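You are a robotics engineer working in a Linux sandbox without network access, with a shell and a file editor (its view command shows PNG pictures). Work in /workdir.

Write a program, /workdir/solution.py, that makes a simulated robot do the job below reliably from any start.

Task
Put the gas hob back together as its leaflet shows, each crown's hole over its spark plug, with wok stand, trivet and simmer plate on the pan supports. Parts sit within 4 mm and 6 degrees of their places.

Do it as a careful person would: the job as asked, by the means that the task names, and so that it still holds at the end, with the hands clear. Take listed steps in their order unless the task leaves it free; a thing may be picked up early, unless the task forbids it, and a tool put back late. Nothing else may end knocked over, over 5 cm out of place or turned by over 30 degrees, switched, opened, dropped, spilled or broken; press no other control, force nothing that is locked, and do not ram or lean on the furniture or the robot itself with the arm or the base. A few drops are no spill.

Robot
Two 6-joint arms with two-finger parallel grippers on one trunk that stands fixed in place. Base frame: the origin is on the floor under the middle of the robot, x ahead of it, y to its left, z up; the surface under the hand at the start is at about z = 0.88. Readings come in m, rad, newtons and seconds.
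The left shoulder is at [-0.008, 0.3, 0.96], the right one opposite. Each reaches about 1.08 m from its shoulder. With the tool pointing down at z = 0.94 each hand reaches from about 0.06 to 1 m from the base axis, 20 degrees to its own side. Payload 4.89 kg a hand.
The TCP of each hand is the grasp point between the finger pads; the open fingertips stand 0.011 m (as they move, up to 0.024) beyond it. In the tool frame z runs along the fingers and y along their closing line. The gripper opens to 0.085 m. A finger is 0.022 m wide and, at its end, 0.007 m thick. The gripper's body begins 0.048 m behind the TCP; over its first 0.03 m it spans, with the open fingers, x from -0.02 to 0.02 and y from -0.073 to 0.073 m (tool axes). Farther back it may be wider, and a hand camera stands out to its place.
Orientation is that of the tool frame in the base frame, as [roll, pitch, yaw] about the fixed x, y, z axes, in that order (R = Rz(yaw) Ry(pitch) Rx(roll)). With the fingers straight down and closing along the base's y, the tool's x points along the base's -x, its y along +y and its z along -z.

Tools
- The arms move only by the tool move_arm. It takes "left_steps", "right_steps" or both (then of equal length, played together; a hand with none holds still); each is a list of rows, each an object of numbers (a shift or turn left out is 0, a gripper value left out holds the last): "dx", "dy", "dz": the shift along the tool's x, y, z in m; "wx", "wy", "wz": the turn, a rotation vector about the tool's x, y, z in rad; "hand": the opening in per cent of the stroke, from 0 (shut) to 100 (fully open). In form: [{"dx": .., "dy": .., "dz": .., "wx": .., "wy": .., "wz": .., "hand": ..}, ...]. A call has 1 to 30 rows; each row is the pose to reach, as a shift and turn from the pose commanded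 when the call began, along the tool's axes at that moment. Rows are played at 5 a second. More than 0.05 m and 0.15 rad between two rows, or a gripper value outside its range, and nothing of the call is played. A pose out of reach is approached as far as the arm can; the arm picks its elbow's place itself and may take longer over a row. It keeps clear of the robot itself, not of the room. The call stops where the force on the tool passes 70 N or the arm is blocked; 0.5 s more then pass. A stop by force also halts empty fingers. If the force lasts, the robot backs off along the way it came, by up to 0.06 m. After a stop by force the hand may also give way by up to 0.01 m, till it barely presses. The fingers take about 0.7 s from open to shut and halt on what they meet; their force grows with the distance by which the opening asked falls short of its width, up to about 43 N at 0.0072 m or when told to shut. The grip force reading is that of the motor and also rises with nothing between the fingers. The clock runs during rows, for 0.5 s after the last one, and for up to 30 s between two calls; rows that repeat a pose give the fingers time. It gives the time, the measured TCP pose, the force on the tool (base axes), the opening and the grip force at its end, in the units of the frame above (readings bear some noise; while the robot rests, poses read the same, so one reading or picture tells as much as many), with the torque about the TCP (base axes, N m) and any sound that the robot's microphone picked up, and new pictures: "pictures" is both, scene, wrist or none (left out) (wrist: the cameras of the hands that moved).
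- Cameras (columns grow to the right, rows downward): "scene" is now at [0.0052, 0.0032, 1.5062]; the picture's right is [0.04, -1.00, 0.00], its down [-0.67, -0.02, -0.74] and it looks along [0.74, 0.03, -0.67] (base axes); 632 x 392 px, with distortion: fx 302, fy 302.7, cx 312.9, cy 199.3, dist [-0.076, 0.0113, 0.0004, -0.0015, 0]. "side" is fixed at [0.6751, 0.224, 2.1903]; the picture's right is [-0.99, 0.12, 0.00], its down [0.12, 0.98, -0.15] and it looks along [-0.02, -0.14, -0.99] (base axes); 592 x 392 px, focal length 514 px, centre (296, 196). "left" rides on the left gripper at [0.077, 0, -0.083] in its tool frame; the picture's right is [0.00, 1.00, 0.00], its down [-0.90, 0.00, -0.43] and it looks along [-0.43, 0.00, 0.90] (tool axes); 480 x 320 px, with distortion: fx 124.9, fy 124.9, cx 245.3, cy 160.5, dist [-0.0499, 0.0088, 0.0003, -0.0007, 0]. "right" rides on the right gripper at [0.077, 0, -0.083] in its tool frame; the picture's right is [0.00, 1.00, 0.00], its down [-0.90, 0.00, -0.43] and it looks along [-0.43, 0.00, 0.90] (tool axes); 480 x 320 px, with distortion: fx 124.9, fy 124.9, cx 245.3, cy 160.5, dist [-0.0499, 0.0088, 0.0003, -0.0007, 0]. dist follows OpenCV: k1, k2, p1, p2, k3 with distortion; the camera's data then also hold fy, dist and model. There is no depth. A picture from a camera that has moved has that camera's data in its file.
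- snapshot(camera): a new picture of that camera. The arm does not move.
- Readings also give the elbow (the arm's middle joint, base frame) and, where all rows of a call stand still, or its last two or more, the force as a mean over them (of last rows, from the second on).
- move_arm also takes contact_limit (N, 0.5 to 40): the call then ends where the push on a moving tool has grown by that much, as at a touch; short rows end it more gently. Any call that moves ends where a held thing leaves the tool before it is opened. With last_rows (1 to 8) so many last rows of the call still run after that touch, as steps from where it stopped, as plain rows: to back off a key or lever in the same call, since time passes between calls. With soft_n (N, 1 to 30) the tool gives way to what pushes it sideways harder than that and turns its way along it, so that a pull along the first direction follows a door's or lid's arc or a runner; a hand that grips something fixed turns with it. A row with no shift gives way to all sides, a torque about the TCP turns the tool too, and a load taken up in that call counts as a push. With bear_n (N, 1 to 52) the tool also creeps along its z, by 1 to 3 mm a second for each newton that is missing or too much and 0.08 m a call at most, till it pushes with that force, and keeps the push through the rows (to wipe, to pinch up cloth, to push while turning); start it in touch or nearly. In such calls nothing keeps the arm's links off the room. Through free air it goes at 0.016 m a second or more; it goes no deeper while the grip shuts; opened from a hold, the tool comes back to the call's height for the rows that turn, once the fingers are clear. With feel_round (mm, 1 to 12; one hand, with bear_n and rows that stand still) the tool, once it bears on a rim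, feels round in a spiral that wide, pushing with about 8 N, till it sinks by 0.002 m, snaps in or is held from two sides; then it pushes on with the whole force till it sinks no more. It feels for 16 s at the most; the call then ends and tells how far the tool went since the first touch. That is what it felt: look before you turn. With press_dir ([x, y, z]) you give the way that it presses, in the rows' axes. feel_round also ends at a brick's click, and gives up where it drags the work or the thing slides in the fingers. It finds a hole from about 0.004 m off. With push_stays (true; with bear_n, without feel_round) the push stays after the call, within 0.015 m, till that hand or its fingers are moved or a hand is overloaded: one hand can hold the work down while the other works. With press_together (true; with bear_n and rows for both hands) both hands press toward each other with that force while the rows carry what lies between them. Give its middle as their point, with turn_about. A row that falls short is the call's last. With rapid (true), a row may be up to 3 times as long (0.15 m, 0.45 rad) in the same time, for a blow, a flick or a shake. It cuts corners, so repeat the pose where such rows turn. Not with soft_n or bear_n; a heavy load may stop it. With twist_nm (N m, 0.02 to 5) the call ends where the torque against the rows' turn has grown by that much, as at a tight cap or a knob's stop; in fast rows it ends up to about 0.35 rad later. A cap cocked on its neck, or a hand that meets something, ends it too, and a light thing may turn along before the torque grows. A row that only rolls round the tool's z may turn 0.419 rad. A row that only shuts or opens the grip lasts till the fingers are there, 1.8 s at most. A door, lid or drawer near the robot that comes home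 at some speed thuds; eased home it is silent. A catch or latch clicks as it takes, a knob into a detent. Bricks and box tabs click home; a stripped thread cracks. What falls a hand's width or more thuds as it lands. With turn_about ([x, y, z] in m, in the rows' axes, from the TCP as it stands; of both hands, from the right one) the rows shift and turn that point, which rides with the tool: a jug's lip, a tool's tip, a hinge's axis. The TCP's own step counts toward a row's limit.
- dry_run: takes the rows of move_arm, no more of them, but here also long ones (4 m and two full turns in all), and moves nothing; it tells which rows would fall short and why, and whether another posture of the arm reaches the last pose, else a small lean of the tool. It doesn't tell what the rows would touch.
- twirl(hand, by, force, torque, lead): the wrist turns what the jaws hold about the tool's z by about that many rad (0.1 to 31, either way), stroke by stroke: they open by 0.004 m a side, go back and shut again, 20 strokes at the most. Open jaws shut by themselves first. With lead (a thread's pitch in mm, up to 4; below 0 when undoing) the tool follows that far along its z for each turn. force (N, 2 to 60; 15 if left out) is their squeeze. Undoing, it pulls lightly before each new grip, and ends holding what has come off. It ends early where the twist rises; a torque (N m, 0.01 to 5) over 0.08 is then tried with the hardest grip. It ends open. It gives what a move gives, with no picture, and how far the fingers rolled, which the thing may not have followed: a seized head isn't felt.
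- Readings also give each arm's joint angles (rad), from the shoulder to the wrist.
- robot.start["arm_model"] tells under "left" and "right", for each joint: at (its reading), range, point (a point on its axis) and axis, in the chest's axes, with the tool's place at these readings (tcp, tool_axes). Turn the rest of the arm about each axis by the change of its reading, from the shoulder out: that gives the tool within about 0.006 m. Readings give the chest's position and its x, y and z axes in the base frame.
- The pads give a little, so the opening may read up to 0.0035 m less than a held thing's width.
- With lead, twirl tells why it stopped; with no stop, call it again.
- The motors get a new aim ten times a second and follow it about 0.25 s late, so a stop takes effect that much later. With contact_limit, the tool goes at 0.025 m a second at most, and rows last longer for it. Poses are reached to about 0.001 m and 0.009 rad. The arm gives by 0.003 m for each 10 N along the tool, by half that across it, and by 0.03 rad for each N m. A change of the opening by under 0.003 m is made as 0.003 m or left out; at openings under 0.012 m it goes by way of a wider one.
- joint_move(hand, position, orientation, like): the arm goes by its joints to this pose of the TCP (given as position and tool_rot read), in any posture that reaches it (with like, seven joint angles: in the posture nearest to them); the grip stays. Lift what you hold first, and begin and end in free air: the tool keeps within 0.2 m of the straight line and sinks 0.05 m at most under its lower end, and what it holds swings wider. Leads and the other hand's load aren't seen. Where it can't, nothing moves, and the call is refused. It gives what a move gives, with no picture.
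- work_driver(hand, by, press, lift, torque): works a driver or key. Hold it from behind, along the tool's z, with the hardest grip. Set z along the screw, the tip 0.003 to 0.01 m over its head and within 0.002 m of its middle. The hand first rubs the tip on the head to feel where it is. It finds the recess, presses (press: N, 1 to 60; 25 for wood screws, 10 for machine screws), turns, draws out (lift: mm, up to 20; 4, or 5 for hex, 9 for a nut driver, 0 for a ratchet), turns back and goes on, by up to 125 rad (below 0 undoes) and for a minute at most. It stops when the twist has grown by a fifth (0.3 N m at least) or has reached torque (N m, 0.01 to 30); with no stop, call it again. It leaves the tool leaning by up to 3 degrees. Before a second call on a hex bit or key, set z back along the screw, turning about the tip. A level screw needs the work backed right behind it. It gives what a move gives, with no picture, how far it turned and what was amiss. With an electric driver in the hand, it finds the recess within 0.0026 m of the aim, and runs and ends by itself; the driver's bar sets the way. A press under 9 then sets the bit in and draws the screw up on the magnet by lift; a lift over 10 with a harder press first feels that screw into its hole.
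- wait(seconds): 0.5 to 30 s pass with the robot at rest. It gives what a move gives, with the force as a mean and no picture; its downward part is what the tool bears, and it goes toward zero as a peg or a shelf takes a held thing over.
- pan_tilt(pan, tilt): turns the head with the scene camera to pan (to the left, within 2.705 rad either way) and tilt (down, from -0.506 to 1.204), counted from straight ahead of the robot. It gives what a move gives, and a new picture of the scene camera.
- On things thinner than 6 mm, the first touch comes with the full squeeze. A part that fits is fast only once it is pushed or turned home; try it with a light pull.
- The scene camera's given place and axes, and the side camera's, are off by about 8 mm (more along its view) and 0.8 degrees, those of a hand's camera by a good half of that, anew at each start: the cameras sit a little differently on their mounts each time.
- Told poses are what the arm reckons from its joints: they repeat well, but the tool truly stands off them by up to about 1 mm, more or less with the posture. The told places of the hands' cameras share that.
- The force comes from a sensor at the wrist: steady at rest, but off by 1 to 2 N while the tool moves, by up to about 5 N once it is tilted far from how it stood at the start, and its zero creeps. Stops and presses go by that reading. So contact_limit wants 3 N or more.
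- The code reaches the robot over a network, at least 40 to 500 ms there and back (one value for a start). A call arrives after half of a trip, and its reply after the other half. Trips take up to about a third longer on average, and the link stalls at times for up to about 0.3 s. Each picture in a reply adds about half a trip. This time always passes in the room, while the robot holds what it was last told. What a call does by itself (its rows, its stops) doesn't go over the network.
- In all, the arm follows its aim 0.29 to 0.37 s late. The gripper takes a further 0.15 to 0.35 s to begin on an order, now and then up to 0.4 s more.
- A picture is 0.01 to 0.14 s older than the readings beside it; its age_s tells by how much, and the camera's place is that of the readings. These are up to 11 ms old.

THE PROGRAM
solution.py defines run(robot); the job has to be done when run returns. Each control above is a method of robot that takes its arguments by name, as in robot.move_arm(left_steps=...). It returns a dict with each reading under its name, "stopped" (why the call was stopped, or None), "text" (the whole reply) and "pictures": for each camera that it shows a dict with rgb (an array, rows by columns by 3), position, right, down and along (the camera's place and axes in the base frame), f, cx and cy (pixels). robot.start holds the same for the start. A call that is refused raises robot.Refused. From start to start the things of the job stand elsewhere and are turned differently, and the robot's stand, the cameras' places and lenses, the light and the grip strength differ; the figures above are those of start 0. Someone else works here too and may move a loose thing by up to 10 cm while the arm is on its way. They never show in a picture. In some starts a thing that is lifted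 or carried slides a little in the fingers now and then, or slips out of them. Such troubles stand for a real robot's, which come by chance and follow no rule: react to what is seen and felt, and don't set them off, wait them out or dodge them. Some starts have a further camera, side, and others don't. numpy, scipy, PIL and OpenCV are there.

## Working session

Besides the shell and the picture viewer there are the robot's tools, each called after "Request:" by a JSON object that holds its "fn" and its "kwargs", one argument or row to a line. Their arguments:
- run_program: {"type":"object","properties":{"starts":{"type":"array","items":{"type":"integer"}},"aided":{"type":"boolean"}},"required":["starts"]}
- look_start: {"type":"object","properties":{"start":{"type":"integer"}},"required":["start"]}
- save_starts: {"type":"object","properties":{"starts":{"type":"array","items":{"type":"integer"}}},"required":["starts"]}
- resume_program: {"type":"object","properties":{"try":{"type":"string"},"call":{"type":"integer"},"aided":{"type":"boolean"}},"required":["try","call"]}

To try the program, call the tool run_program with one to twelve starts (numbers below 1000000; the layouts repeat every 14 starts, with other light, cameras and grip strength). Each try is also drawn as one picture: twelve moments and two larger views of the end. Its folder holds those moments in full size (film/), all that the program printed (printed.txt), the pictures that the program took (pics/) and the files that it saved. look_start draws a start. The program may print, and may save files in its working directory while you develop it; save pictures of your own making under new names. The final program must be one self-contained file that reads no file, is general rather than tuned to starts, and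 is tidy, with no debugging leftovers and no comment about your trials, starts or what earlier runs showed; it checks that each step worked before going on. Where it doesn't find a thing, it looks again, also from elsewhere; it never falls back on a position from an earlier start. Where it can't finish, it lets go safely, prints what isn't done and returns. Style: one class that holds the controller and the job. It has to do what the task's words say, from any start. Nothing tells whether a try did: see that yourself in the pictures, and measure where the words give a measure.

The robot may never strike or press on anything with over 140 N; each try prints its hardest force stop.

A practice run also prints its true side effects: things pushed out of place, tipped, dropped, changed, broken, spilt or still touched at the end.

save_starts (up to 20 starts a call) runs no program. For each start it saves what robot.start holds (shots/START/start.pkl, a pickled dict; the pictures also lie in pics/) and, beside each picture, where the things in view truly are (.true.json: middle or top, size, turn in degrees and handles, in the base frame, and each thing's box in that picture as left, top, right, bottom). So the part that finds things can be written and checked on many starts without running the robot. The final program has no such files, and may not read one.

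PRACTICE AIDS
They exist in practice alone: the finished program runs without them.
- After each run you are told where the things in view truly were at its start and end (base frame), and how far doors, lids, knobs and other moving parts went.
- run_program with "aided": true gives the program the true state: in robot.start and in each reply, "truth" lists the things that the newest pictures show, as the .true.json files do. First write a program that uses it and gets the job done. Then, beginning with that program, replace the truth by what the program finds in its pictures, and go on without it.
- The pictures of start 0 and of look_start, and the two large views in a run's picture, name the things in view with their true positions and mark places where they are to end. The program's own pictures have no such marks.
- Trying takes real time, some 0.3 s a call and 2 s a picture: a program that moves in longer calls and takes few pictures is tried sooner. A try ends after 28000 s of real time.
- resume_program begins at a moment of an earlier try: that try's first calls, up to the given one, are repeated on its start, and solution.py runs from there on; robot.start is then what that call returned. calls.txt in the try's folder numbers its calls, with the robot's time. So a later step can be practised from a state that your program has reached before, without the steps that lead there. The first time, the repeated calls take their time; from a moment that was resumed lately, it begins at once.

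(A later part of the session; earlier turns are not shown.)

```bash
cd /workdir && cat src/c_camera.py src/d_room.py
```

```text
    # ------------------------------------------------------------------ cameras

    def view(self, name):
        """The named camera's picture in the last reply, with what is needed to measure in it."""
        picture = self.reply['pictures'][name]
        rgb = np.asarray(picture['rgb'], np.float32)
        white = .9 * np.percentile(rgb, 90, axis=(0, 1))
        view = Record(
            rgb=rgb, gray=rgb.mean(2), tone=(rgb / white).min(2).astype(np.float32),
            hand=name if name in HANDS else None,
            focal=np.array([picture['f'], picture.get('fy', picture['f'])]),
            centre=np.array([picture['cx'], picture['cy']]) - .5,
            lens=np.array(picture.get('dist', np.zeros(5)), float), free=np.ones(rgb.shape[:2], np.float32))
        view.dim = np.sqrt(cv2.GaussianBlur(view.gray, (0, 0), .6) / 255)
        if view.hand:
            view.pose = self.base_pose(name)
            view.free = self.past_the_hand(view, self.width(name))
        else:
            axes = np.column_stack([picture[key] for key in ('right', 'down', 'along')])
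            view.pose = np.array(picture['position'], float), Rotation.from_matrix(axes).as_matrix()
        return view

    def past_the_hand(self, view, width):
        """1 for the pixels of a hand camera that do not show the hand itself, else 0."""
        rows, columns = view.gray.shape
        pixels = np.dstack(np.meshgrid(np.arange(1.5, columns, 4), np.arange(1.5, rows, 4)))
        flat = cv2.undistortPoints(((pixels - view.centre) / view.focal).reshape(-1, 1, 2), np.eye(3), view.lens)
        rays = np.c_[flat[:, 0], np.ones(len(flat))] @ CAMERA_AXES.T
        rays[:, 1] = abs(rays[:, 1]) + 1e-9
        free = np.ones(len(rays), bool)
        for low, high in hand_boxes(width):
            a, b = (low - .004 - CAMERA_AT) / rays, (high + .004 - CAMERA_AT) / rays
            enter, leave = np.minimum(a, b).max(1), np.maximum(a, b).min(1)
            free &= (enter > leave) | (leave < 0)
        free = cv2.resize(free.reshape(pixels.shape[:2]).astype(np.float32), (columns, rows))
        return (free > .99).astype(np.float32)

    def look(self, hand, p, R, width=None):
        self.move(hand, p, R, width, pictures='wrist')
        return self.view(hand)

    def camera(self, view):
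        """Where the camera of a view was, and its axes."""
        p, R = self.to_hob(view.hand or 'right', *view.pose)
        if view.hand:
            mount = self.arms[view.hand].mount
            p, R = p + R @ (CAMERA_AT + mount[:3]), R @ CAMERA_AXES @ rot(mount[3:])
        return p, R

    def project(self, view, points):
        p, R = self.camera(view)
        seen = (points - p) @ R
        depth = np.maximum(seen[..., 2], 1e-3)
        x, y = seen[..., 0] / depth, seen[..., 1] / depth
        r, (k1, k2, p1, p2, k3) = x * x + y * y, view.lens
        gain = 1 + r * (k1 + r * (k2 + r * k3))
        pixels = np.stack([x * gain + 2 * p1 * x * y + p2 * (r + 2 * x * x),
                           y * gain + 2 * p2 * x * y + p1 * (r + 2 * y * y)], -1) * view.focal + view.centre
        pixels[r > 6] = -99
        return pixels

    def sample(self, view, points, image=None):
        """What a view shows at a table of points; NaN where it does not show them."""
        pixels = self.project(view, points).astype(np.float32)
        values = cv2.remap(view.gray if image is None else image, pixels, None, cv2.INTER_LINEAR)
        values[cv2.remap(view.free, pixels, None, cv2.INTER_LINEAR) < .99] = np.nan
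        return values

    @staticmethod
    def grid(low, high, pitch, z):
        x, y = np.meshgrid(*(np.arange(a, b + pitch / 2, pitch) for a, b in zip(low, high)), indexing='ij')
        return np.dstack([x, y, np.full_like(x, z)])

    @staticmethod
    def blend(layers, share=.5):
        """The quantile over the layers of those that hold a value at a place."""
        ranked = np.sort(layers, axis=0)
        count = np.isfinite(ranked).sum(0)
        rank = np.round(share * np.maximum(count - 1, 0)).astype(int)
        return np.take_along_axis(ranked, rank[None], 0)[0]

    def edges(self, view, points, outward, reach):
        """The strongest dark-to-light edge within reach (pixels) of each point of an outline.

        Gives its pixel, the outward direction in the picture, and whether there is one.
        """
        pixels = self.project(view, points)
        along = self.project(view, points + 1e-3 * np.cross(UP, outward)) - pixels
        across = along[:, ::-1] * [-1, 1] / (np.linalg.norm(along, axis=1)[:, None] + 1e-9)
        across *= np.sign((across * (self.project(view, points + 1e-3 * outward) - pixels)).sum(1))[:, None]
        shifts = np.arange(-reach - 2, reach + 2.1, .25)
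        line = (pixels[:, None] + across[:, None] * shifts[:, None]).transpose(2, 0, 1)[::-1]
        slope = 4 * gaussian_filter1d(map_coordinates(view.gray, line, order=1), 2.5, order=1)
        peak, row = slope[:, 8:-8].argmax(1) + 8, np.arange(len(points))
        a, b, c = slope[row, peak - 1], slope[row, peak], slope[row, peak + 1]
        found = (b >= np.maximum(a, c)) & (b > 10) & (map_coordinates(view.free, line, order=1).min(1) > .99)
        shift = shifts[peak] + .125 * (a - c) / np.minimum(a - 2 * b + c, -1e-6)
        return pixels + across * shift[:, None], across, found

    # ------------------------------------------------------------------ the hob's frame

    def spot_hob(self, views):
        """Sets both arms' frames roughly, from the dark rectangle of the glass."""
        for arm in self.arms.values():
            arm.origin, arm.yaw = COUNTER * UP, 0.
        table = self.grid((-1.3, -1.3), (1.3, 1.3), .01, GLASS[2])
        light = self.blend([self.sample(v, table) / np.percentile(v.gray, 85) for v in views])
        dark = np.nan_to_num(np.clip((.35 - light) / .15, -1, 1))
        stamp, best = self.grid((-.42, -.42), (.42, .42), .01, 0), (-np.inf,)
        for yaw in np.arange(-90, 90, 1.5) * DEG:
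            outside = (abs(stamp @ spin(yaw)) - GLASS)[..., :2].max(2)
            inner, border = outside < 0, abs(outside - .02) < .02
            rim = abs(outside + .02) < .02
            kernel = (inner / inner.sum() + rim / rim.sum()) / 2 - border / border.sum()
            score = cv2.filter2D(dark.astype(np.float32), -1, kernel)
            best = max(best, (score.max(), yaw, tuple(table.reshape(-1, 3)[score.argmax()])))
        score, yaw, middle = best
        if toward(yaw) @ middle < 0:
            yaw += np.pi
        for arm in self.arms.values():
            arm.origin, arm.yaw = at(middle, COUNTER), yaw
        return score > 1

    def find_hob(self):
        views = [self.view(name) for name in ('scene', *HANDS)]
        for pan in (-.5, 0, -1, .5, None):
            if self.spot_hob(views):
                return
            if pan is not None:
                self.reply = self.robot.pan_tilt(pan=pan, tilt=.7)
                views.append(self.view('scene'))
        raise RuntimeError('the hob is not in sight')

    def fit_glass(self, hand, views):
        """Fits the camera's mount and the arm's frame to the glass's edges; gives the misfit."""
        arm = self.arms[hand]
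        run = np.linspace(-.96, .96, 50)[:, None]
        outward = np.repeat(toward(np.arange(4) * np.pi / 2), 50, 0)
        outline = (outward + np.tile(run, (4, 1)) * np.cross(UP, outward)) * GLASS

        def settle(x):
            arm.mount, arm.origin, arm.yaw = x[:6], at(x[6:8], arm.origin[2]), x[8]

        def silhouette(view):
            behind = ((outline - self.camera(view)[0]) * outward).sum(1) > 0
            return outline + np.outer(behind, GLASS[2] * UP)

        def misfit(x):
            settle(x)
            parts = [((self.project(view, points) - pixels) * across).sum(1) - x[9]
                     for view, points, pixels, across in marks]
            return np.concatenate(parts + [x[:6] * 30])

        x = np.r_[arm.mount, arm.origin[:2], arm.yaw, 0]
        for reach in (16, 8, 3, 2):
            marks = []
            for view in views:
                points = silhouette(view)
                pixels, across, found = self.edges(view, points, outward, reach)
                marks.append((view, points[found], pixels[found], across[found]))
            fit = least_squares(misfit, x, loss='cauchy', f_scale=reach / 6, x_scale='jac')
            x = fit.x
            settle(x)
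        return np.median(abs(fit.fun)) if len(fit.fun) > 40 * len(views) else np.inf

    def calibrate(self, hand):
        """Feels the height of the glass and looks at its front left corner from all sides."""
        arm = self.arms[hand]
        corner = GLASS * [-1, 1, 0]
        spot = corner + [.04, -.04, 0]
        self.move(hand, at(spot, .2), down(0), STROKE)
        self.move(hand, at(spot, .045), down(0), 0)
        if not self.touch(hand, at(spot, .015)):
            raise RuntimeError('the glass is not where it was seen')
        arm.origin = arm.origin + UP * (self.pose(hand)[0][2] - tip_length(0) - GLASS[2])
        self.rise(hand, .1)
        views = []
        for x, y, z, heading, lean in CALIBRATION:
            R = down(heading * DEG, lean * DEG)
            p = corner + [x, y, z] - R @ CAMERA_AT
            if self.solve(hand, p, R, .1) is not None:
                views.append(self.look(hand, p, R, STROKE))
        if self.fit_glass(hand, views) > .4:
            raise RuntimeError('the edges of the glass are not clear')
        arm.calibrated = True
        return views

    # ------------------------------------------------------------------ obstacles and routes

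    def bare(self, view):
        """1 for the pixels that look like the empty counter: light, pale and smooth."""
        colours = self.sample(view, self.table[::4, ::4], view.rgb)[self.worktop[::4, ::4]]
        counter = np.nanpercentile(colours, 65, axis=0)
        tone = cv2.GaussianBlur(view.rgb / counter.astype(np.float32), (0, 0), 1)
        light = tone.mean(2)
        plain = (light > .55) & (np.ptp(tone, axis=2) < .15 * light) & (np.hypot(*np.gradient(light)) < .04)
        return cv2.erode(plain.astype(np.float32), np.ones((3, 3)))

    def footprint(self, part, margin=0.):
        area = apart(self.table, part.place) < part.radius + margin
        if part.handle:
            area |= apart(self.table, part.place + part.handle * toward(part.angle)) < .028 + margin
        return area

    def outlined(self, views, unknown):
        """Where low things lie, even as pale as the counter: inside the outlines on which the views agree."""
        slopes = self.blend([np.gradient(np.log(self.sample(v, self.table + .015 * UP) + 5)) for v in views])
        outline = (np.nan_to_num(np.hypot(*slopes)) > .03) & unknown
        area = np.zeros(outline.shape, np.uint8)
        for contour in cv2.findContours(outline.astype(np.uint8), cv2.RETR_EXTERNAL, cv2.CHAIN_APPROX_SIMPLE)[0]:
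            cv2.fillConvexPoly(area, cv2.convexHull(contour), 1)
        return cv2.morphologyEx(area * unknown, cv2.MORPH_OPEN, np.ones((6, 6))) > 0

    def map_obstacles(self, views):
        """Carves a height map: space is free where the counter or a known part is seen through it."""
        x, y = self.table[..., 0], self.table[..., 1]
        aisle = (x < -.44) & (y < .76) | (x < -.22) & (y < .36) | (x < GLASS[0] + .012) & (y < GLASS[1] + .012)
        known = aisle.copy()
        for part in self.parts.values():
            if part.place is not None:
                known |= self.footprint(part, .012 + part.height / 2)
        floors = [(known | (self.sample(v, self.table, self.bare(v)) > .5)).astype(np.float32) for v in views]
        levels = np.r_[np.arange(0, .05, .005), np.arange(.05, .161, .01)]
        self.heights = np.zeros_like(x)
        for z, above in zip(levels, np.r_[levels[1:], TALL]):
            through = 0
            for view, floor in zip(views, floors):
                eye = self.camera(view)[0]
                gain, (row, column) = eye[2] / max(eye[2] - z, .02), (eye[:2] - MAP_LOW) / MAP_PITCH
                warp = np.array([[gain, 0, column * (1 - gain)], [0, gain, row * (1 - gain)]])
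                through = through + cv2.warpAffine(floor, warp, floor.shape[::-1], flags=cv2.WARP_INVERSE_MAP)
            self.heights[(through < 1.5) & (self.heights >= z - .011)] = above
        disc = cv2.getStructuringElement(cv2.MORPH_ELLIPSE, (9, 9))
        bulk = cv2.morphologyEx(self.heights, cv2.MORPH_OPEN, disc)
        tall = cv2.dilate(bulk, disc)
        self.heights = np.where(tall > .11, tall, np.minimum(self.heights, np.clip(bulk, .03, .06)))
        self.heights[self.outlined(views, self.worktop & ~known & (self.heights < .03))] = .03
        self.heights[aisle] = 0
        self.heights[x > np.where(y > GLASS[1], WALL - HANGING, WALL)] = TALL
        self.heights[(y < -GLASS[1] - .04) & (x > -GLASS[0])] = TALL

    def relief(self, *without):
        """The height map with the hob, the supports and the other parts on it; the bare counter lies at -1."""
        heights = np.where(self.heights > 0, self.heights, -1)
        areas = [((abs(self.table) < GLASS).all(2), GLASS[2])]
        areas += [(apart(self.table, at(middle, 0)) < radius, top) for middle, radius, top in FIXTURES]
        areas += [(self.footprint(part), part.place[2] + part.height)
                  for part in self.parts.values() if part.place is not None and part.name not in without]
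        for support in self.supports:
            if support.place is None:
                behind = self.table[..., 0] - GLASS[0]
                leaning = (behind > 0) & (abs(self.table[..., 1] - support.goal[1]) < FRAME[1] + .02)
                areas.append((leaning, np.minimum(behind[leaning] / np.tan(LEAN), TALL)))
            else:
                x, y, _ = (self.table - support.place).transpose(2, 0, 1)
                edge = np.maximum(abs(x) - FRAME[0], abs(y) - FRAME[1])
                frame = (edge < .005) & ((edge > -.005) | (abs(x - CROSSBAR) < .005))
                areas.append((frame, .019) if support.done and not self.held else (edge < .02, .051))
                for cross in support.crosses:
                    off = abs(self.table[..., :2] - cross)
                    areas.append(((edge < .005) & (off.min(2) < .004) & (off.max(2) > .03), .051))
        for area, top in areas:
            heights[area] = np.maximum(heights[area], top)
        return heights

    def note_obstacle(self, hand):
        """Enters in the height map that something stands under the fingertips, and ends the step."""
        (p, R), width = self.pose(hand), self.width(hand)
        for side in (1, -1):
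            tip = p + R @ [0, side * (width / 2 + .004), tip_length(width)]
            near = apart(self.table, tip) < .005
            self.heights[near] = np.maximum(self.heights[near], tip[2])
        raise RuntimeError('something is in the way of the fingers')

    @staticmethod
    def cloud(width, count):
        """Points of the hand in tool axes, blurred the more the farther they are from the fingertips."""
        random = np.random.default_rng(0)
        camera = [(.03, 0, -.11), (.1, .025, -.065)]
        clouds = []
        for (low, high), blur in zip([*hand_boxes(width), camera], (.002, .005, .01, .01, .01)):
            points = random.uniform(low, high, (count, 3)) + random.normal(0, blur, (count, 3)) * [1, 1, 0]
            points[:, 2] = high[2] - (high[2] - points[:, 2]) ** 2 / (high[2] - low[2])
            clouds += [points, points * [-1 if high[0] == -low[0] else 1, -1, 1]]
        return np.vstack(clouds)

    @staticmethod
    def depth(heights, points):
        """How far the points lie under the height map."""
        cell = np.clip(np.round((points[..., :2] - MAP_LOW) / MAP_PITCH).astype(int), 0, np.array(heights.shape) - 1)
        return heights[cell[..., 0], cell[..., 1]] - points[..., 2]

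    def crowding(self, heights, points):
        """The share of the points that lie under the height map."""
        return np.clip(self.depth(heights, points) / .002, 0, 1).mean()

    def lane(self, part, start, end):
        """The way for a part that leads over the fewest things and keeps over the counter, in case it falls."""
        heights, table = self.relief(part.name)[::3, ::3], self.table[::3, ::3]
        x, y = table[..., 0], table[..., 1]
        void = (x < -.17) & (y < .03) | (x < -GLASS[0] - .02) & (y < GLASS[1] + .06) | (x < -.44)
        flat, raised, tall, toll = (heights > 0) & (y > GLASS[1]), heights > .014, heights > .05, 1
        for things, margin, price in ((flat, .005, 3), (raised, .02, 6), (tall, .06, 20), (void, .01, 30)):
            room = distance_transform_edt(~things) * 3 * MAP_PITCH - part.radius
            toll = toll + price * np.clip((margin - room) / (part.radius + margin), 0, 1)
        steps = [(i, j) for i, j in product(range(-2, 3), repeat=2) if np.gcd(i, j) == 1]
        offsets = [i * toll.shape[1] + j for i, j in steps]
        toll[:, [0, 1, -2, -1]] = 1e3
        graph = diags(toll.ravel()) @ diags(np.hypot(*np.transpose(steps)), offsets, (toll.size,) * 2)
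        table = table.reshape(-1, 3)
        cell, last = (apart(table, p).argmin() for p in (start, end))
        onward, points = dijkstra(graph, indices=last, return_predecessors=True)[1], [start]
        while cell != last:
            cell = onward[cell]
            points.append(at(table[cell], start[2]))
        points = np.array(points + [end])
        run = np.r_[0, np.cumsum(apart(points[1:], points[:-1]) + 1e-9)]
        points = interp1d(run, points, axis=0)(np.linspace(0, run[-1], 61))
        return np.vstack([start, gaussian_filter1d(points, 2, axis=0, mode='nearest')[1:-1], end])

    def routes(self, hand, p, R, width, load, low):
        """Ways to a pose as (points, turns), the best first: over what is low, by a margin, and round what is not."""
        (p0, R0), shares = self.pose(hand), np.linspace(0, 1, 61)
        swing, margin, slope = self.swing(hand, p, R0, R), .025, .6
        heights, cloud = self.relief(), np.vstack([self.cloud(self.width(hand), 15), self.cloud(width, 15)])
        vias = [(p0 + p) / 2, *self.grid((-.3, -.05), (.1, .55), .15, 0).reshape(-1, 3)]
        ways = [(interp1d([0, .5, 1], [p0, via, p], axis=0)(shares), np.zeros(3), .5) for via in vias]
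        floors = [np.linspace(p0[2], p[2], 61), max(p0[2], p[2]),
                  np.maximum(p0[2] - shares / 2, p[2] - shares[::-1] / 2)]
        if load is not None:
            heights, cloud, middle = self.relief(self.held.name), np.vstack([cloud, load]), load.mean(0)
            ways.append((self.lane(self.held, p0 + R0 @ middle, p + R @ middle), middle, 0))
            floors, margin, slope = floors[2:], .01, .4
        elif low == TALL:
            floors = floors[:2]
        ground = maximum_filter(np.clip(heights, 0, low) * (heights < TALL), 2 * int(margin / MAP_PITCH) + 1) + margin
        routes = []
        for early, late in ((0, 1), (0, .5), (.5, 1), (.3, .7)):
            turns = swing(np.clip((shares - early) / (late - early), 0, 1))
            turned = cloud @ turns.as_matrix().transpose(0, 2, 1)
            for (way, offset, extra), floor in product(ways, floors):
                points = (way - turns.apply(offset)) * [1, 1, 0]
                lowest = self.depth(ground, points[:, None] + turned).max(1)
                points[:, 2] = np.maximum((lowest - slope * apart(points[:, None], points)).max(1), floor)
                cost = np.linalg.norm(np.diff([p0, *points, p], axis=0), axis=1).sum() - .01 * (late - early) + extra
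                routes.append((cost + 300 * self.crowding(heights, points[:, None] + turned), points, turns))
        return [route[1:] for route in sorted(routes, key=lambda route: route[0])]

    def passable(self, hand, points, turns):
        """Whether the arm reaches all of a path without its wrist running into the stop."""
        roll = self.joints(hand)[5]
        for point, R in zip(points[5::5], turns[5::5].as_matrix()):
            q = self.solve(hand, point, R)
            if q is None or abs(q[5] - roll) > np.pi:
                return False
            roll = q[5]
        return True

    def travel(self, hand, p, R, width=None, load=None, **options):
        """Goes to a pose by the best way.

        load: points of the part that it holds, in the tool's axes. It is carried low and slowly, as it may fall.
        """
        opening = self.width(hand) if width is None else width
        routes = (route for low in (TALL, .06) for route in self.routes(hand, p, R, opening, load, low))
        points, turns = next((route for route in routes if self.passable(hand, *route)), (None, None))
        if points is None:
            raise RuntimeError(f'no way leads the {hand} arm there')
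        step = .04 if load is None else .015
        if points[0, 2] > self.pose(hand)[0][2] + .012:
            self.rise(hand, points[0, 2], step)
        points, turns = np.vstack([self.pose(hand)[0], points, p]), turns[np.r_[0, :61, 60]]
        if points[-2, 2] > p[2] + .012:
            self.follow(hand, points[:-1], turns[:-1], width, step)
            points, turns = points[-2:], turns[-2:]
        self.follow(hand, points, turns, width, step, **options)

    def park(self, hand):
        if not self.arms[hand].parked:
            self.travel(hand, *self.to_hob(hand, PARK[hand], down(0)))
            self.arms[hand].parked = True

    def reach(self, hand, p, R, z=.12):
        """Joint angles for a pose that the arm can take with ease, coming from the height z; else None."""
        if any(apart(p, spot) < .02 and np.trace(R.T @ axes) > 2.8 for spot, axes in self.arms[hand].beyond):
            return None
        q = self.solve(hand, p, R, .1)
        return q if q is not None and (p[2] > z or self.solve(hand, at(p, z), R, .1) is not None) else None

    def strain(self, hand, p, R):
        """The cost of reaching for a pose; it is high if the arm gets so far only low over the counter."""
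        if self.reach(hand, p, R, p[2] + .025) is None:
            return np.inf
        return .03 * (self.reach(hand, p, R) is None)

    def freest(self, hand, poses, width, without=()):
        """The cost and the index of the reachable pose that keeps the hand clearest of things."""
        heights, cloud = self.relief(*without), self.cloud(width, 300)
        roll, best = self.joints(hand)[5], (np.inf, None)
        costs = [self.crowding(heights, p + cloud @ R.T) for p, R in poses]
        for k in np.argsort(costs):
            q = self.reach(hand, *poses[k]) if costs[k] < best[0] else None
            if q is not None:
                best = min(best, (costs[k] + 2e-4 * abs(q[5] - roll), k))
        return best

    def hover(self, hand, poses, width, without=(), above=.02):
        """Goes to a point above the freest of the poses, and gives that pose."""
        k = self.freest(hand, poses, width, without)[1]
        if k is None:
            raise RuntimeError(f'a pose is out of reach of the {hand} arm')
        p, R = poses[k]
        self.travel(hand, p + above * UP, R, width)
        return p, R

    def look_down(self, hand, eye, leans=(0, 15), headings=np.arange(-180, 180, 15)):
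        """Takes a picture with the hand's camera at the eye; None if the arm cannot get it there."""
        for lean in leans:
            poses = [(eye - R @ CAMERA_AT, R) for R in (down(a * DEG, lean * DEG) for a in headings)]
            cost, k = self.freest(hand, poses, STROKE)
            if cost < .003:
                self.travel(hand, *poses[k], STROKE, pictures='wrist')
                return self.view(hand)
        return None

    def use(self, hand):
        """Gets the other arm out of the way, and this one calibrated."""
        for other in HANDS:
            if other != hand:
                self.park(other)
        self.hand = hand
        if not self.arms[hand].calibrated:
            self.travel(hand, np.array([-.25, .3, .25]), down(0))
            self.surveyed += self.calibrate(hand)

    def hand_for(self, place):
        """The hand at work; it is changed if only the other one gets over the place."""
        able = [hand for hand, heading in product(HANDS, (0, 90, 180, -90))
                if self.reach(hand, at(place, .1), down(heading * DEG)) is not None]
        if able and self.hand not in able:
            self.use(able[0])
        return self.hand
```

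```bash
cd /workdir && cat src/e_find.py src/f_carry.py
```

```text
    # ------------------------------------------------------------------ finding the parts

    @staticmethod
    def grain(layers):
        """The run of the edges in some layers, as complex numbers of twice their angle."""
        field = []
        for layer in layers:
            gx, gy = np.gradient(cv2.GaussianBlur(layer, (5, 5), .7))
            steepest = np.maximum(cv2.dilate(np.nan_to_num(np.hypot(gx, gy)), np.ones((5, 5))), .02)
            slope = (gx + 1j * gy) / steepest
            field.append((slope * abs(slope)) ** 2)
        return np.nansum(field, 0) / np.maximum(np.isfinite(field).sum(0), 1)

    @staticmethod
    def off_tone(model, tone, pitch):
        """For each place in a table of tones, how far those round it are from the part's."""
        reach = int(model.radius / pitch) + 7
        radii, off = 1e3 * pitch * np.hypot(*np.mgrid[-reach:reach + 1, -reach:reach + 1]), np.zeros(tone.shape)
        for inner, outer, darkest, lightest in model.tones:
            band = 1. * (abs(radii - (inner + outer) / 2) <= (outer - inner) / 2)
            mean = (fftconvolve(np.nan_to_num(tone), band, 'same')
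                    / np.maximum(fftconvolve(np.isfinite(tone), band, 'same'), .5))
            off += abs(mean - np.clip(mean, darkest, lightest))
        return off

    def spot(self, part, views, low, high):
        """The best few places for the part in a region, going by its outline and tones."""
        pitch, (z, *radii) = .002, part.outline
        table = self.grid(np.subtract(low, part.radius), np.add(high, part.radius), pitch, z)
        layers = np.array([self.sample(view, table, view.tone) for view in views])
        stamp = self.grid((-.08, -.08), (.08, .08), pitch, 0) @ [1, 1j, 0]
        ring = sum(np.exp(-.5 * ((abs(stamp) - r) / .001) ** 2) for r in radii)
        score = fftconvolve(self.grain(layers), ring / ring.sum() * np.exp(-2j * np.angle(stamp)), 'same').real
        score -= 2 * self.off_tone(part, self.blend(layers), pitch)
        for other in self.parts.values():
            if other is not part and other.place is not None and other.place[2] < GLASS[2]:
                score[apart(table, other.place) < other.radius + part.radius - .012] = -1
        places = []
        for _ in range(5):
            place = table.reshape(-1, 3)[score.argmax()]
            places.append((score.max(), grounded(place)))
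            score[apart(table, place) < max(.012, part.radius / 2)] = -1
        return places

    def contrast(self, views, points, signs, image='tone'):
        """How well edges show in the views. A row of points holds their insides, then their outsides."""
        inside, outside = np.split(np.array([self.sample(v, points, vars(v)[image]) for v in views]), 2, axis=2)
        rise = (outside - inside) / np.sqrt(abs(outside - inside) + .03)
        seen = np.maximum(np.isfinite(rise).sum((0, 2)), .6 * rise[:, 0].size)
        return np.nansum(np.where(signs == 0, abs(rise), rise * signs), (0, 2)) / seen

    def match(self, part, views, places, angles, chosen=slice(None)):
        """How well the part's edges show in the views, for each of its trial poses."""
        pairs = part.pairs[:, chosen].reshape(-1, 3)
        turned = np.exp(1j * angles)[:, None] * (pairs @ [1, 1j, 0])
        points = np.dstack([turned.real, turned.imag, np.broadcast_to(pairs[:, 2], turned.shape)])
        return self.contrast(views, points + places[:, None], part.signs[chosen])

    def fit(self, part, views, place):
        """The match, place and turn of the part, from a guess within some 6 mm."""
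        for span, pitch in ((.0075, .0015), (.0015, .0005)):
            places = self.grid(place[:2] - span, place[:2] + span, pitch, place[2]).reshape(-1, 3)
            place = places[self.match(part, views, places, np.zeros(len(places)), ~part.marks).argmax()]
        angle = 0.
        if part.fold:
            angles = np.arange(0, 360 / part.fold, 1.5) * DEG
            angle = angles[self.match(part, views, np.tile(place, (len(angles), 1)), angles, part.marks).argmax()]
        steps = np.stack(np.meshgrid(*[[0, -1, 1]] * 3), -1).reshape(-1, 3)
        for size in np.repeat([.0006, .0003], 4):
            places, angles = place + steps * [size, size, 0], angle + steps[:, 2] * size / .03
            scores = self.match(part, views, places, angles)
            place, angle = places[scores.argmax()], angles[scores.argmax()]
        return scores.max(), place, angle

    def search(self, part, views, low, high):
        """The best fit of the part in a region of the counter; a handle counts most, as it shows best."""
        fits = []
        for rough, guess in self.spot(part, views, low, high):
            score, place, angle = fit = self.fit(part, views, guess)
            handle = part.handle and self.match(part, views, place[None], np.array([angle]), part.marks)[0]
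            fits.append((rough / 2 + score + 1.5 * handle, fit))
        return max(fits, key=lambda pair: pair[0])[1]

    def rest_range(self, part, table):
        """Between which heights the middle of the part may come to rest over each place of a table."""
        heights = np.maximum(self.relief(part.name, part.after), 0)
        if not part.covers:
            return -1, self.depth(maximum_filter(heights, 2 * int(part.radius / MAP_PITCH)), table) + .003
        disc = part.radius * np.vstack([k * toward(np.arange(0, 2 * np.pi, .2 / k)) for k in (.3, .65, .93)])
        under = self.depth(heights, table[..., None, :] + disc)
        rest = np.min([(under - disc[:, :2] @ slope).max(-1) for slope in product(np.arange(-4, 5) * .1, repeat=2)], 0)
        return -maximum_filter(-rest, 3), maximum_filter(rest, 5)

    def unlikely(self, part, model, views, tables, pitch):
        """What speaks against each place of some tables: wrong tones, a wrong height, earlier vain tries."""
        layers = (self.blend([self.sample(v, table + model.outline[0] * UP, v.tone) for v in views], .3)
                  for table in tables)
        z, (low, high) = tables[..., 2], self.rest_range(part, tables[0] * [1, 1, 0])
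        return (2.5 * np.array([self.off_tone(model, tone, pitch) for tone in layers])
                + 20 * np.maximum(abs(z - np.clip(z, low, high)) - .005, 0)
                + .07 * sum(apart(tables, place) < .02 for place in part.sightings))

    def spot_astray(self, part, model, views, middle):
        """The best place near a point for each of many tilts, as (match, pose), going by the outline.

        A pose is the place, the turn about x and y as the rise that it gives the rim, and the turn about z.
        """
        pitch, (z, *radii) = .002, model.outline
        margin = int(model.radius / pitch) + 6
        reach = .07 + margin * pitch
        tables = np.array([self.grid(middle[:2] - reach, middle[:2] + reach, pitch, level)
                           for level in np.arange(-.03, max(part.goal[2] + .05, .065) + .05, pitch)])
        volume = np.array([self.grain([self.sample(v, table, v.dim) for v in views]) for table in tables])
        inner = np.array([(16, len(tables) - 29), *[(margin, size - margin) for size in tables.shape[1:3]]])
        places = tables[tuple(slice(*span) for span in inner)].reshape(-1, 3)
        doubt = self.unlikely(part, model, views, tables[16:-29], pitch)[:, margin:-margin, margin:-margin]
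        angles, found = np.linspace(0, 2 * np.pi, 40, endpoint=False), []
        for rise in product(np.arange(-3, 4) * .006, repeat=2):
            if np.hypot(*rise) < .0195:
                tilt, score = rot(np.r_[rise, 0] / model.radius), -doubt
                for r, angle in product(radii, angles):
                    shift = np.roll(np.round(tilt @ at(r * toward(angle), z) / pitch).astype(int), 1)
                    block = volume[tuple(slice(*span) for span in inner + shift[:, None])]
                    score = score + (block * np.exp(-2j * angle)).real / (len(radii) * len(angles))
                found.append((score.max(), np.r_[places[score.argmax()], rise, 0]))
        return sorted(found, key=lambda pair: -pair[0])

    def fit_astray(self, model, views, pose):
        """The match and the pose of a part that may lie at any height and tilt, from a close guess."""
        def scores(poses, chosen):
            tilts = Rotation.from_rotvec(poses[:, 3:] * [1, 1, 0] / model.radius)
            turns = (tilts * Rotation.from_euler('z', poses[:, 5:])).as_matrix()
            points = poses[:, None, :3] + model.pairs[:, chosen].reshape(-1, 3) @ turns.transpose(0, 2, 1)
            return self.contrast(views, points, model.signs[chosen], 'dim')

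        steps = np.array([(*step, 0) for step in product((0, -1, 1), repeat=5)]) * [.5, .5, 1, 1, 1, 0]
        for size in (.002, .002, .001, .001, .0005):
            poses = pose + size * steps
            pose = poses[scores(poses, ~model.marks).argmax()]
        if model.fold:
            poses = pose + np.outer(np.arange(0, 360 / model.fold, 1.5) * DEG, np.eye(6)[5])
            pose = poses[scores(poses, model.marks).argmax()]
        no_handle = model.handle and max(.18 - scores(pose[None], model.marks)[0], 0)
        return scores(pose[None], slice(None))[0] - 4 * no_handle, pose

    def markings(self, cap, views, pose):
        """By how much more edges show on the top of a supposed cap than on a real one, which is plain."""
        square = self.grid((-cap.radius,) * 2, (cap.radius,) * 2, .002, cap.height)
        top = pose[:3] + square @ rot(pose[3:] * [1, 1, 0] / cap.radius).T
        slopes = self.blend([np.hypot(*np.gradient(self.sample(v, top, v.dim))) for v in views])
        return max(np.percentile(np.nan_to_num(slopes[apart(square, UP) < cap.radius - .009]), 90) - .05, 0)

    def search_astray(self, part, views, middle):
        """The best match, place, tilt and turn of a part that has fallen near a point."""
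        model = Record(**DIM_SHAPES.get(part.name, {**SHAPES[part.name], 'tones': ()}))
        fits = []
        for rough, guess in self.spot_astray(part, model, views, middle)[:5]:
            score, pose = self.fit_astray(model, views, guess)
            fits.append((rough + score - ('cap' in part.name and 2.5 * self.markings(part, views, pose)), pose))
        score, pose = max(fits, key=lambda fit: fit[0])
        return score, pose[:3], rot(pose[3:] * [1, 1, 0] / part.radius), pose[5]

    def survey(self, hand, parts, shift=(0, 0, 0)):
        """Looks over the counter from several stations and notes where the parts seem to lie."""
        views = [self.look_down(hand, at(station, .4) + shift, (-15, 0, 15), (-90, -150, 90, 0)) for station in SURVEY]
        views = [view for view in views if view is not None]
        if not views:
            raise RuntimeError(f'the {hand} camera cannot get over the counter')
        for part in parts:
            part.place, part.angle = self.search(part, views, (-.45, .3), (.28, .8))[1:]
        return views

    def look_at(self, hand, part, place):
        """A close view of the part and its handle, taken from straight above if the arm can."""
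        eye = place + part.handle / 4 * toward(part.angle) + UP * max(.135, part.height + .03 + 1.7 * part.radius)
        for shift in ((0, 0, 0), (-.03, 0, .02), (-.07, -.02, .04), (-.1, -.04, .08)):
            view = self.look_down(hand, eye + shift)
            if view is not None:
                return view
        raise RuntimeError(f'the {hand} camera cannot get near the {part.name}')

    def measure(self, hand, part):
        """Measures a part on the counter from close by; gives the view, or None if it is not about there."""
        for _ in range(3):
            guess, view = part.place, self.look_at(hand, part, part.place)
            fits = self.fit(part, [view], guess), self.search(part, [view], guess[:2] - .12, guess[:2] + .12)
            score, place, angle = max(fits, key=lambda fit: fit[0])
            if score < part.sure:
                break
            part.place, part.angle, part.tilt, part.astray = place, angle, np.eye(3), False
            if apart(place, guess) < .02:
                return view
        return None

    def hunt(self, hand, part, middle):
        """Looks from several sides for a part that may lie anyhow near a point; gives the best find and a view."""
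        views = [self.look_at(hand, part, at(middle, max(part.goal[2], .025)))]
        eye, R = self.camera(views[0])[0], self.pose(hand)[1]
        for shift in ((0, .08, 0), (.06, 0, 0), (0, -.08, 0)):
            views.append(self.look_down(hand, eye + R @ shift, headings=[np.arctan2(-R[1, 0], -R[0, 0]) / DEG]))
        score, place, tilt, angle = self.search_astray(part, [view for view in views if view], middle)
        self.note('hunt', score, place * 1e3, rotvec(tilt) / DEG, angle / DEG, 'from', middle * 1e3)
        return Record(score=score, place=place, tilt=tilt, angle=angle, view=views[0])

    def confirm(self, hand, part, place):
        """Measures the part if it lies on the counter near a place; else its record stays as it was."""
        last, part.place, view = part.place, at(place, 0), None
        with suppress(RuntimeError):
            view = self.measure(hand, part)
        part.place = part.place if view else last
        return view

    def locate(self, hand, part):
        """Finds the part: where it was, else near there, else anywhere on the counter, else farther round."""
        view = None if part.astray else self.measure(hand, part)
        if view:
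            return view
        last, best = part.place, Record(score=.3, view=None)
        for k, shift in enumerate([0, *.1 * toward(np.arange(4) * np.pi / 2 + part.failures)]):
            with suppress(RuntimeError):
                best = max(best, self.hunt(hand, part, last + shift), key=lambda find: find.score)
            flat = best.view and best.place[2] < .004 and best.place[1] - part.radius > GLASS[1] - .002
            view = flat and self.confirm(hand, part, best.place)
            if not view and k == 0 and best.score < .4:
                self.survey(hand, [part], at(.04 * toward(2. * part.failures), -.05))
                guess, part.place = part.place, last
                view = self.confirm(hand, part, guess)
            if view:
                return view
            if best.score > .4:
                break
        if not best.view:
            raise RuntimeError(f'the {part.name} is not to be found')
        part.place, part.angle, part.tilt, part.astray = best.place, best.angle, best.tilt, True
        part.sightings.append(best.place)
        return best.view

    # ------------------------------------------------------------------ carrying a part

    def stopovers(self, part):
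        """Free spots of the counter within reach of an arm that also reaches the part's burner."""
        hands = [hand for hand in HANDS if self.reach(hand, part.goal, down(0)) is not None]
        room = distance_transform_edt(self.worktop & (self.relief(part.name) < 0)) * MAP_PITCH - part.radius
        room, table = room[::5, ::5].ravel(), self.table[::5, ::5].reshape(-1, 3)
        spots = []
        for k in np.argsort(.1 * apart(table, part.goal) - np.minimum(room, .03)):
            if room[k] > .008 and all(apart(table[k], spot) > .04 for spot in [part.place, *spots]):
                if any(self.solve(hand, table[k] + .12 * UP, down(0), .2) is not None for hand in hands):
                    spots.append(table[k])
            if len(spots) == 3:
                break
        return spots

    def plan(self, part):
        """The cheapest way to carry the part to its place, or else to a stopover; one astray needs a stopover."""
        heights, seats = self.relief(part.name), self.relief(part.name, part.covers, part.after)
        turns = np.arange(-180, 180, 30) * DEG
        if part.fold:
            turns = wrap(part.goal_angle - part.angle + np.arange(part.fold) * 2 * np.pi / part.fold)
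        legs = [(1e-4 * abs(turn), part.goal, turn) for turn in turns if not part.astray]
        detour = .002 * (1 + 4 * part.stops) * (not part.astray)
        legs += [(detour + 1e-4 * (k + abs(turn)), spot, turn)
                 for k, spot in enumerate(self.stopovers(part)) for turn in np.arange(-180, 180, 60) * DEG]
        picks = []
        for rank, hold in enumerate(part.choices):
            cloud = self.cloud(hold.opening, 300)
            for cost, p, R in hold.poses:
                p, R = spin(part.angle) @ p, spin(part.angle) @ R
                pick = part.place + part.tilt @ p, part.tilt @ R
                cost += self.crowding(heights, pick[0] + cloud @ pick[1].T) + .02 * abs(pick[1][2, 1])
                cost += .002 * (rank + sum(np.trace(pick[1].T @ tried) > 2.5 for tried in part.tried))
                picks.append((cost, p, R, pick, hold, cloud))
        best = Record(cost=(.1 if part.astray else .03) + .01 * part.failures, hand=None)
        for cost, p, R, pick, hold, cloud in sorted(picks, key=lambda pick: pick[0]):
            for hand in HANDS:
                start = cost + 3e-4 * (hand != self.hand)
                if start >= best.cost:
                    continue
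                start += self.strain(hand, *pick)
                for extra, goal, turn in legs:
                    put = goal + spin(turn) @ p, spin(turn) @ R
                    if start + extra < best.cost:
                        total = start + extra + self.crowding(seats, put[0] + cloud @ put[1].T)
                        if total < best.cost and self.reach(hand, *put) is not None:
                            best = Record(cost=total, hand=hand, hold=hold, offset=p, axes=R, goal=goal, turn=turn)
        return best

    def approach(self, part, view=None):
        """Brings the open fingers over the part, checks that it is still there, and gives the plan.

        In a spare hold the fingers hide too much of the part for that check.
        """
        way = self.plan(part)
        while way.hand and (view is None or view.hand != way.hand):
            self.use(way.hand)
            view = self.locate(way.hand, part)
            way = self.plan(part)
        if not way.hand:
            raise RuntimeError(f'no arm can get at the {part.name}')
        part.hold = way.hold
        hover = part.place + part.tilt @ way.offset + UP * (part.height - part.hold.tip + .018)
        self.travel(way.hand, hover, part.tilt @ way.axes, part.hold.opening, pictures='wrist')
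        last = self.view(way.hand)
        if not part.astray and way.hold is part.choices[0]:
            score, place, _ = self.fit(part, [last], part.place)
            if score < .6 * part.sure or apart(place, part.place) > .004:
                raise RuntimeError(f'the {part.name} has been moved')
            part.place = self.fit(part, [view, last], part.place)[1]
        return way

    def wedge(self, hand, p, R, depth):
        """Shifts the open fingers till both bear alike on a part, works them down over it, and tells where."""
        for _ in range(6):
            before = self.wrench(hand)
            self.move(hand, p - depth / 2 * UP, R, step=.006, pressing=True)
            force, torque = self.wrench(hand) - before
            lever = torque @ np.cross(R[:, 1], UP) / max(force[2], 10)
            self.note('lever', force[2], lever * 1e3)
            if abs(lever) < .009:
                break
            self.move(hand, p + .006 * UP, R, pressing=True)
            p = p + np.clip(.04 * lever, -.001, .001) * R[:, 1]
            self.move(hand, p + .006 * UP, R, pressing=True)
        self.move(hand, p - depth * UP, R, step=.004, pressing=True)
        twists = (4, 8, 8, 0, -8, -8, 0) * 2 + (0,)
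        self.play(hand, [(p - depth * UP, spin(a * DEG) @ R) for a in twists], pressing=True)
        return p

    def take(self, part, way):
        """Grips the part and lifts it a little."""
        hand, hold, p, R = way.hand, part.hold, part.place + part.tilt @ way.offset, part.tilt @ way.axes
        closing, doubt = tip_length(hold.width) - tip_length(hold.opening), .003 * part.astray
        part.tried.append(R)
        self.move(hand, p + UP * (part.height - hold.tip + .003 + doubt), R)
        way.unloaded = self.wrench(hand)[0][2]
        if hold.wedge:
            p = self.wedge(hand, p, R, hold.wedge)
        elif hold.tip < .002 or part.astray:
            self.touch(hand, p - UP * (closing + .005 - doubt / 2), 3)
            floor = self.pose(hand)[0][2] + closing + .0005
            if floor > p[2] + .003 + doubt:
                self.note_obstacle(hand)
            self.move(hand, at(p, floor), R)
        else:
            self.descend(hand, p)
        if not hold.wedge:
            self.grip(hand, hold.squeeze)
        sunk = p[2] - self.pose(hand)[0][2]
        self.held, way.offset = part, way.offset - sunk * UP
        self.move(hand, p + (.012 - sunk) * UP, R, step=.004, pressing=True, pictures='wrist' if hold.wedge else 'none')
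        if hold.wedge and not part.astray:
            p = self.pose(hand)[0]
            score, place, angle = self.fit(part, [self.view(hand)], p - way.offset)
            self.note('in hand', score, (p - place - way.offset) * 1e3, wrap(angle - part.angle) / DEG)
            if score > part.sure and abs(wrap(angle - part.angle)) < 10 * DEG:
                way.offset, way.turn, part.angle = p - place, way.turn - wrap(angle - part.angle), angle

    def holds(self, hand, part):
        if part.hold.wedge:
            return self.width(hand) > STROKE + .001
        return abs(self.width(hand) - part.hold.width) < .003

    def rub_in(self, hand, z):
        """Rubs a part to and fro on the lip of its seat till it sinks under z; circles would turn its crown."""
        p, R = self.pose(hand)
        for k, reach in enumerate((.0015, .0025)):
            if self.pose(hand)[0][2] > z:
                star = reach * toward(np.repeat(np.arange(9) * 135 + 20 * k, 3) * DEG)
                self.play(hand, [(p + shift - .002 * UP, R) for shift in (*star, 0, 0)], pressing=k > 0)

    def put(self, part, way, goal, turn):
        """Carries the held part, which may droop, to the goal and sets it down.

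        A burner part that rests too high is worked into its seat. That would drag a support along,
        so an accessory that rests too high is left for a closer look.
        """
        hand, p, R = way.hand, goal + spin(turn) @ way.offset, spin(turn) @ way.axes
        rim = part.radius * toward(np.linspace(0, 2 * np.pi, 24, endpoint=False))
        load = np.vstack([rim, rim / 2]) - way.offset
        load[:, 2] -= .08 * apart(load, 0 * UP)
        self.travel(hand, p + .02 * UP, R, load=load @ way.axes)
        self.move(hand, p + .018 * UP, R)
        self.touch(hand, p - .008 * UP)
        high = goal is part.goal and self.pose(hand)[0][2] > p[2] + part.slack
        if high and part.name not in ACCESSORIES:
            if part.covers == 'wok crown':
                self.rub_in(hand, p[2] + part.slack)
            else:
                self.play(hand, [self.pose(hand)] * 3, bear_n=7, feel_round=4, press_dir=(-R[2]).tolist())
            high = self.pose(hand)[0][2] > p[2] + part.slack + .002
            if high:
                raise RuntimeError(f'the {part.name} does not go down')
        self.held, part.place, part.angle, part.tilt = None, goal, part.angle + turn, np.eye(3)
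        part.astray, part.shaken, part.tried, part.sightings = high, goal is part.goal and not high, [], []
        if part.covers == 'wok crown':
            self.come_loose(hand, part, way.unloaded)
        self.let_go(hand, part)

    def come_loose(self, hand, part, unloaded):
        """Opens the fingers in the wok burner's narrow gap. If they jam and bear its weight, they try again."""
        p, R = self.pose(hand)
        for _ in range(4):
            self.grip(hand, part.hold.release)
            self.slip_off(hand, p + .008 * UP, R)
            if self.wrench(hand)[0][2] > unloaded - 2.3:
                break
            self.note('stuck', self.wrench(hand)[0][2], unloaded)
            self.touch(hand, p - .001 * UP)
            self.grip(hand, part.hold.squeeze)

    def let_go(self, hand, part):
        """Leaves a part that has been set down; one that is wedged is rocked till it comes out."""
        (p, R), middle = self.pose(hand), part.place + part.hold.tip * UP
        self.grip(hand, part.hold.release)
        for _ in range(4):
            if part.hold.wedge and self.width(hand) > part.hold.release + .004:
                turns = [rot(R[:, 1] * a * DEG) for a in (6, 12, 12, 6, 0, -6, -12, -12, -6, 0, 0)]
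                self.play(hand, [(middle + turn @ (p - middle) - .001 * UP, turn @ R) for turn in turns], pressing=True)
        self.slip_off(hand, p + .025 * UP, R)

    def slip_off(self, hand, p, R):
        """Moves slowly away from a part; the stop that comes when it leaves the fingers is expected."""
        try:
            self.move(hand, p, R, step=.004)
        except RuntimeError:
            self.move(hand, p, R, step=.004)

    @staticmethod
    def in_place(part, place, angle):
        twist = wrap(angle - part.goal_angle, 2 * np.pi / part.fold) if part.fold else 0
        return apart(place, part.goal) < .0028 and abs(place[2] - part.goal[2]) < .0028 and abs(twist) < 4.5 * DEG

    def hidden(self, crown, view):
        """Whether neither the crown's teeth nor its spark plug show."""
        radii = np.arange(crown.radius - .0025, .01, -.001)[:, None, None]
        rings = crown.goal + crown.height * UP + radii * toward(np.arange(0, 2 * np.pi, .0005 / crown.radius))
        tones = self.sample(view, rings, view.tone)
        specks = abs(tones - gaussian_filter1d(tones, 4, mode='wrap'))
        teeth = np.percentile(gaussian_filter1d(specks[0], 14, mode='wrap'), 90)
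        self.note('check', crown.name, 10 * teeth, specks[2:].max())
        return teeth < .015 and specks[2:].max() < .09

    def inspect(self, part):
        """Looks whether the part sits in its place; if not, it is astray."""
        view = self.look_at(self.hand_for(part.goal), part, part.goal)
        if part.covers and part.covers != 'wok crown':
            part.done = self.hidden(self.parts[part.covers], view)
        else:
            model = Record(**SEATED_SHAPES.get(part.name, SHAPES[part.name]))
            score, place, angle = self.fit(model, [view], part.goal)
            self.note('check', part.name, score, (place - part.goal)[:2] * 1e3, (angle - part.goal_angle) / DEG)
            part.done = score > model.sure and self.in_place(part, place, angle)
        part.place, part.astray, part.shaken = part.goal, not part.done, False
        if part.after:
            self.parts[part.after].shaken = self.parts[part.after].done
        if not part.done:
            raise RuntimeError(f'the {part.name} does not sit right')

    def carry(self, part, view=None):
        """Takes the part to its place, or to a stopover on the way there."""
        way = self.way = self.approach(part, view)
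        self.take(part, way)
        self.put(part, way, way.goal, way.turn)
        if way.goal is not part.goal:
            part.stops = 0 if view else part.stops + 1
        elif not part.astray:
            self.inspect(part)

    def rescue(self, part):
        """Finds a part that is astray. A cap near its place is pushed home; else the part is taken up anew."""
        view = self.locate(self.hand_for(part.place), part)
        if self.in_place(part, part.place, part.angle) and part.tilt[2, 2] > np.cos(5 * DEG):
            part.done, part.astray = True, False
        elif part.after and np.linalg.norm(part.place - part.goal) < .014:
            self.drag(self.hand, part)
            self.inspect(part)
        elif part.name in LARGE_CAP and np.linalg.norm(part.place - part.goal) < .025:
            self.nudge(self.hand, part)
            self.inspect(part)
        elif part.astray and part.name not in LARGE_CAP:
            self.carry(part, view)
            for support in self.supports:
                support.done &= any(self.parts[name].done for name in support.bears)
        elif part.name in LARGE_CAP:
            self.carry_large_cap(part, view)
```

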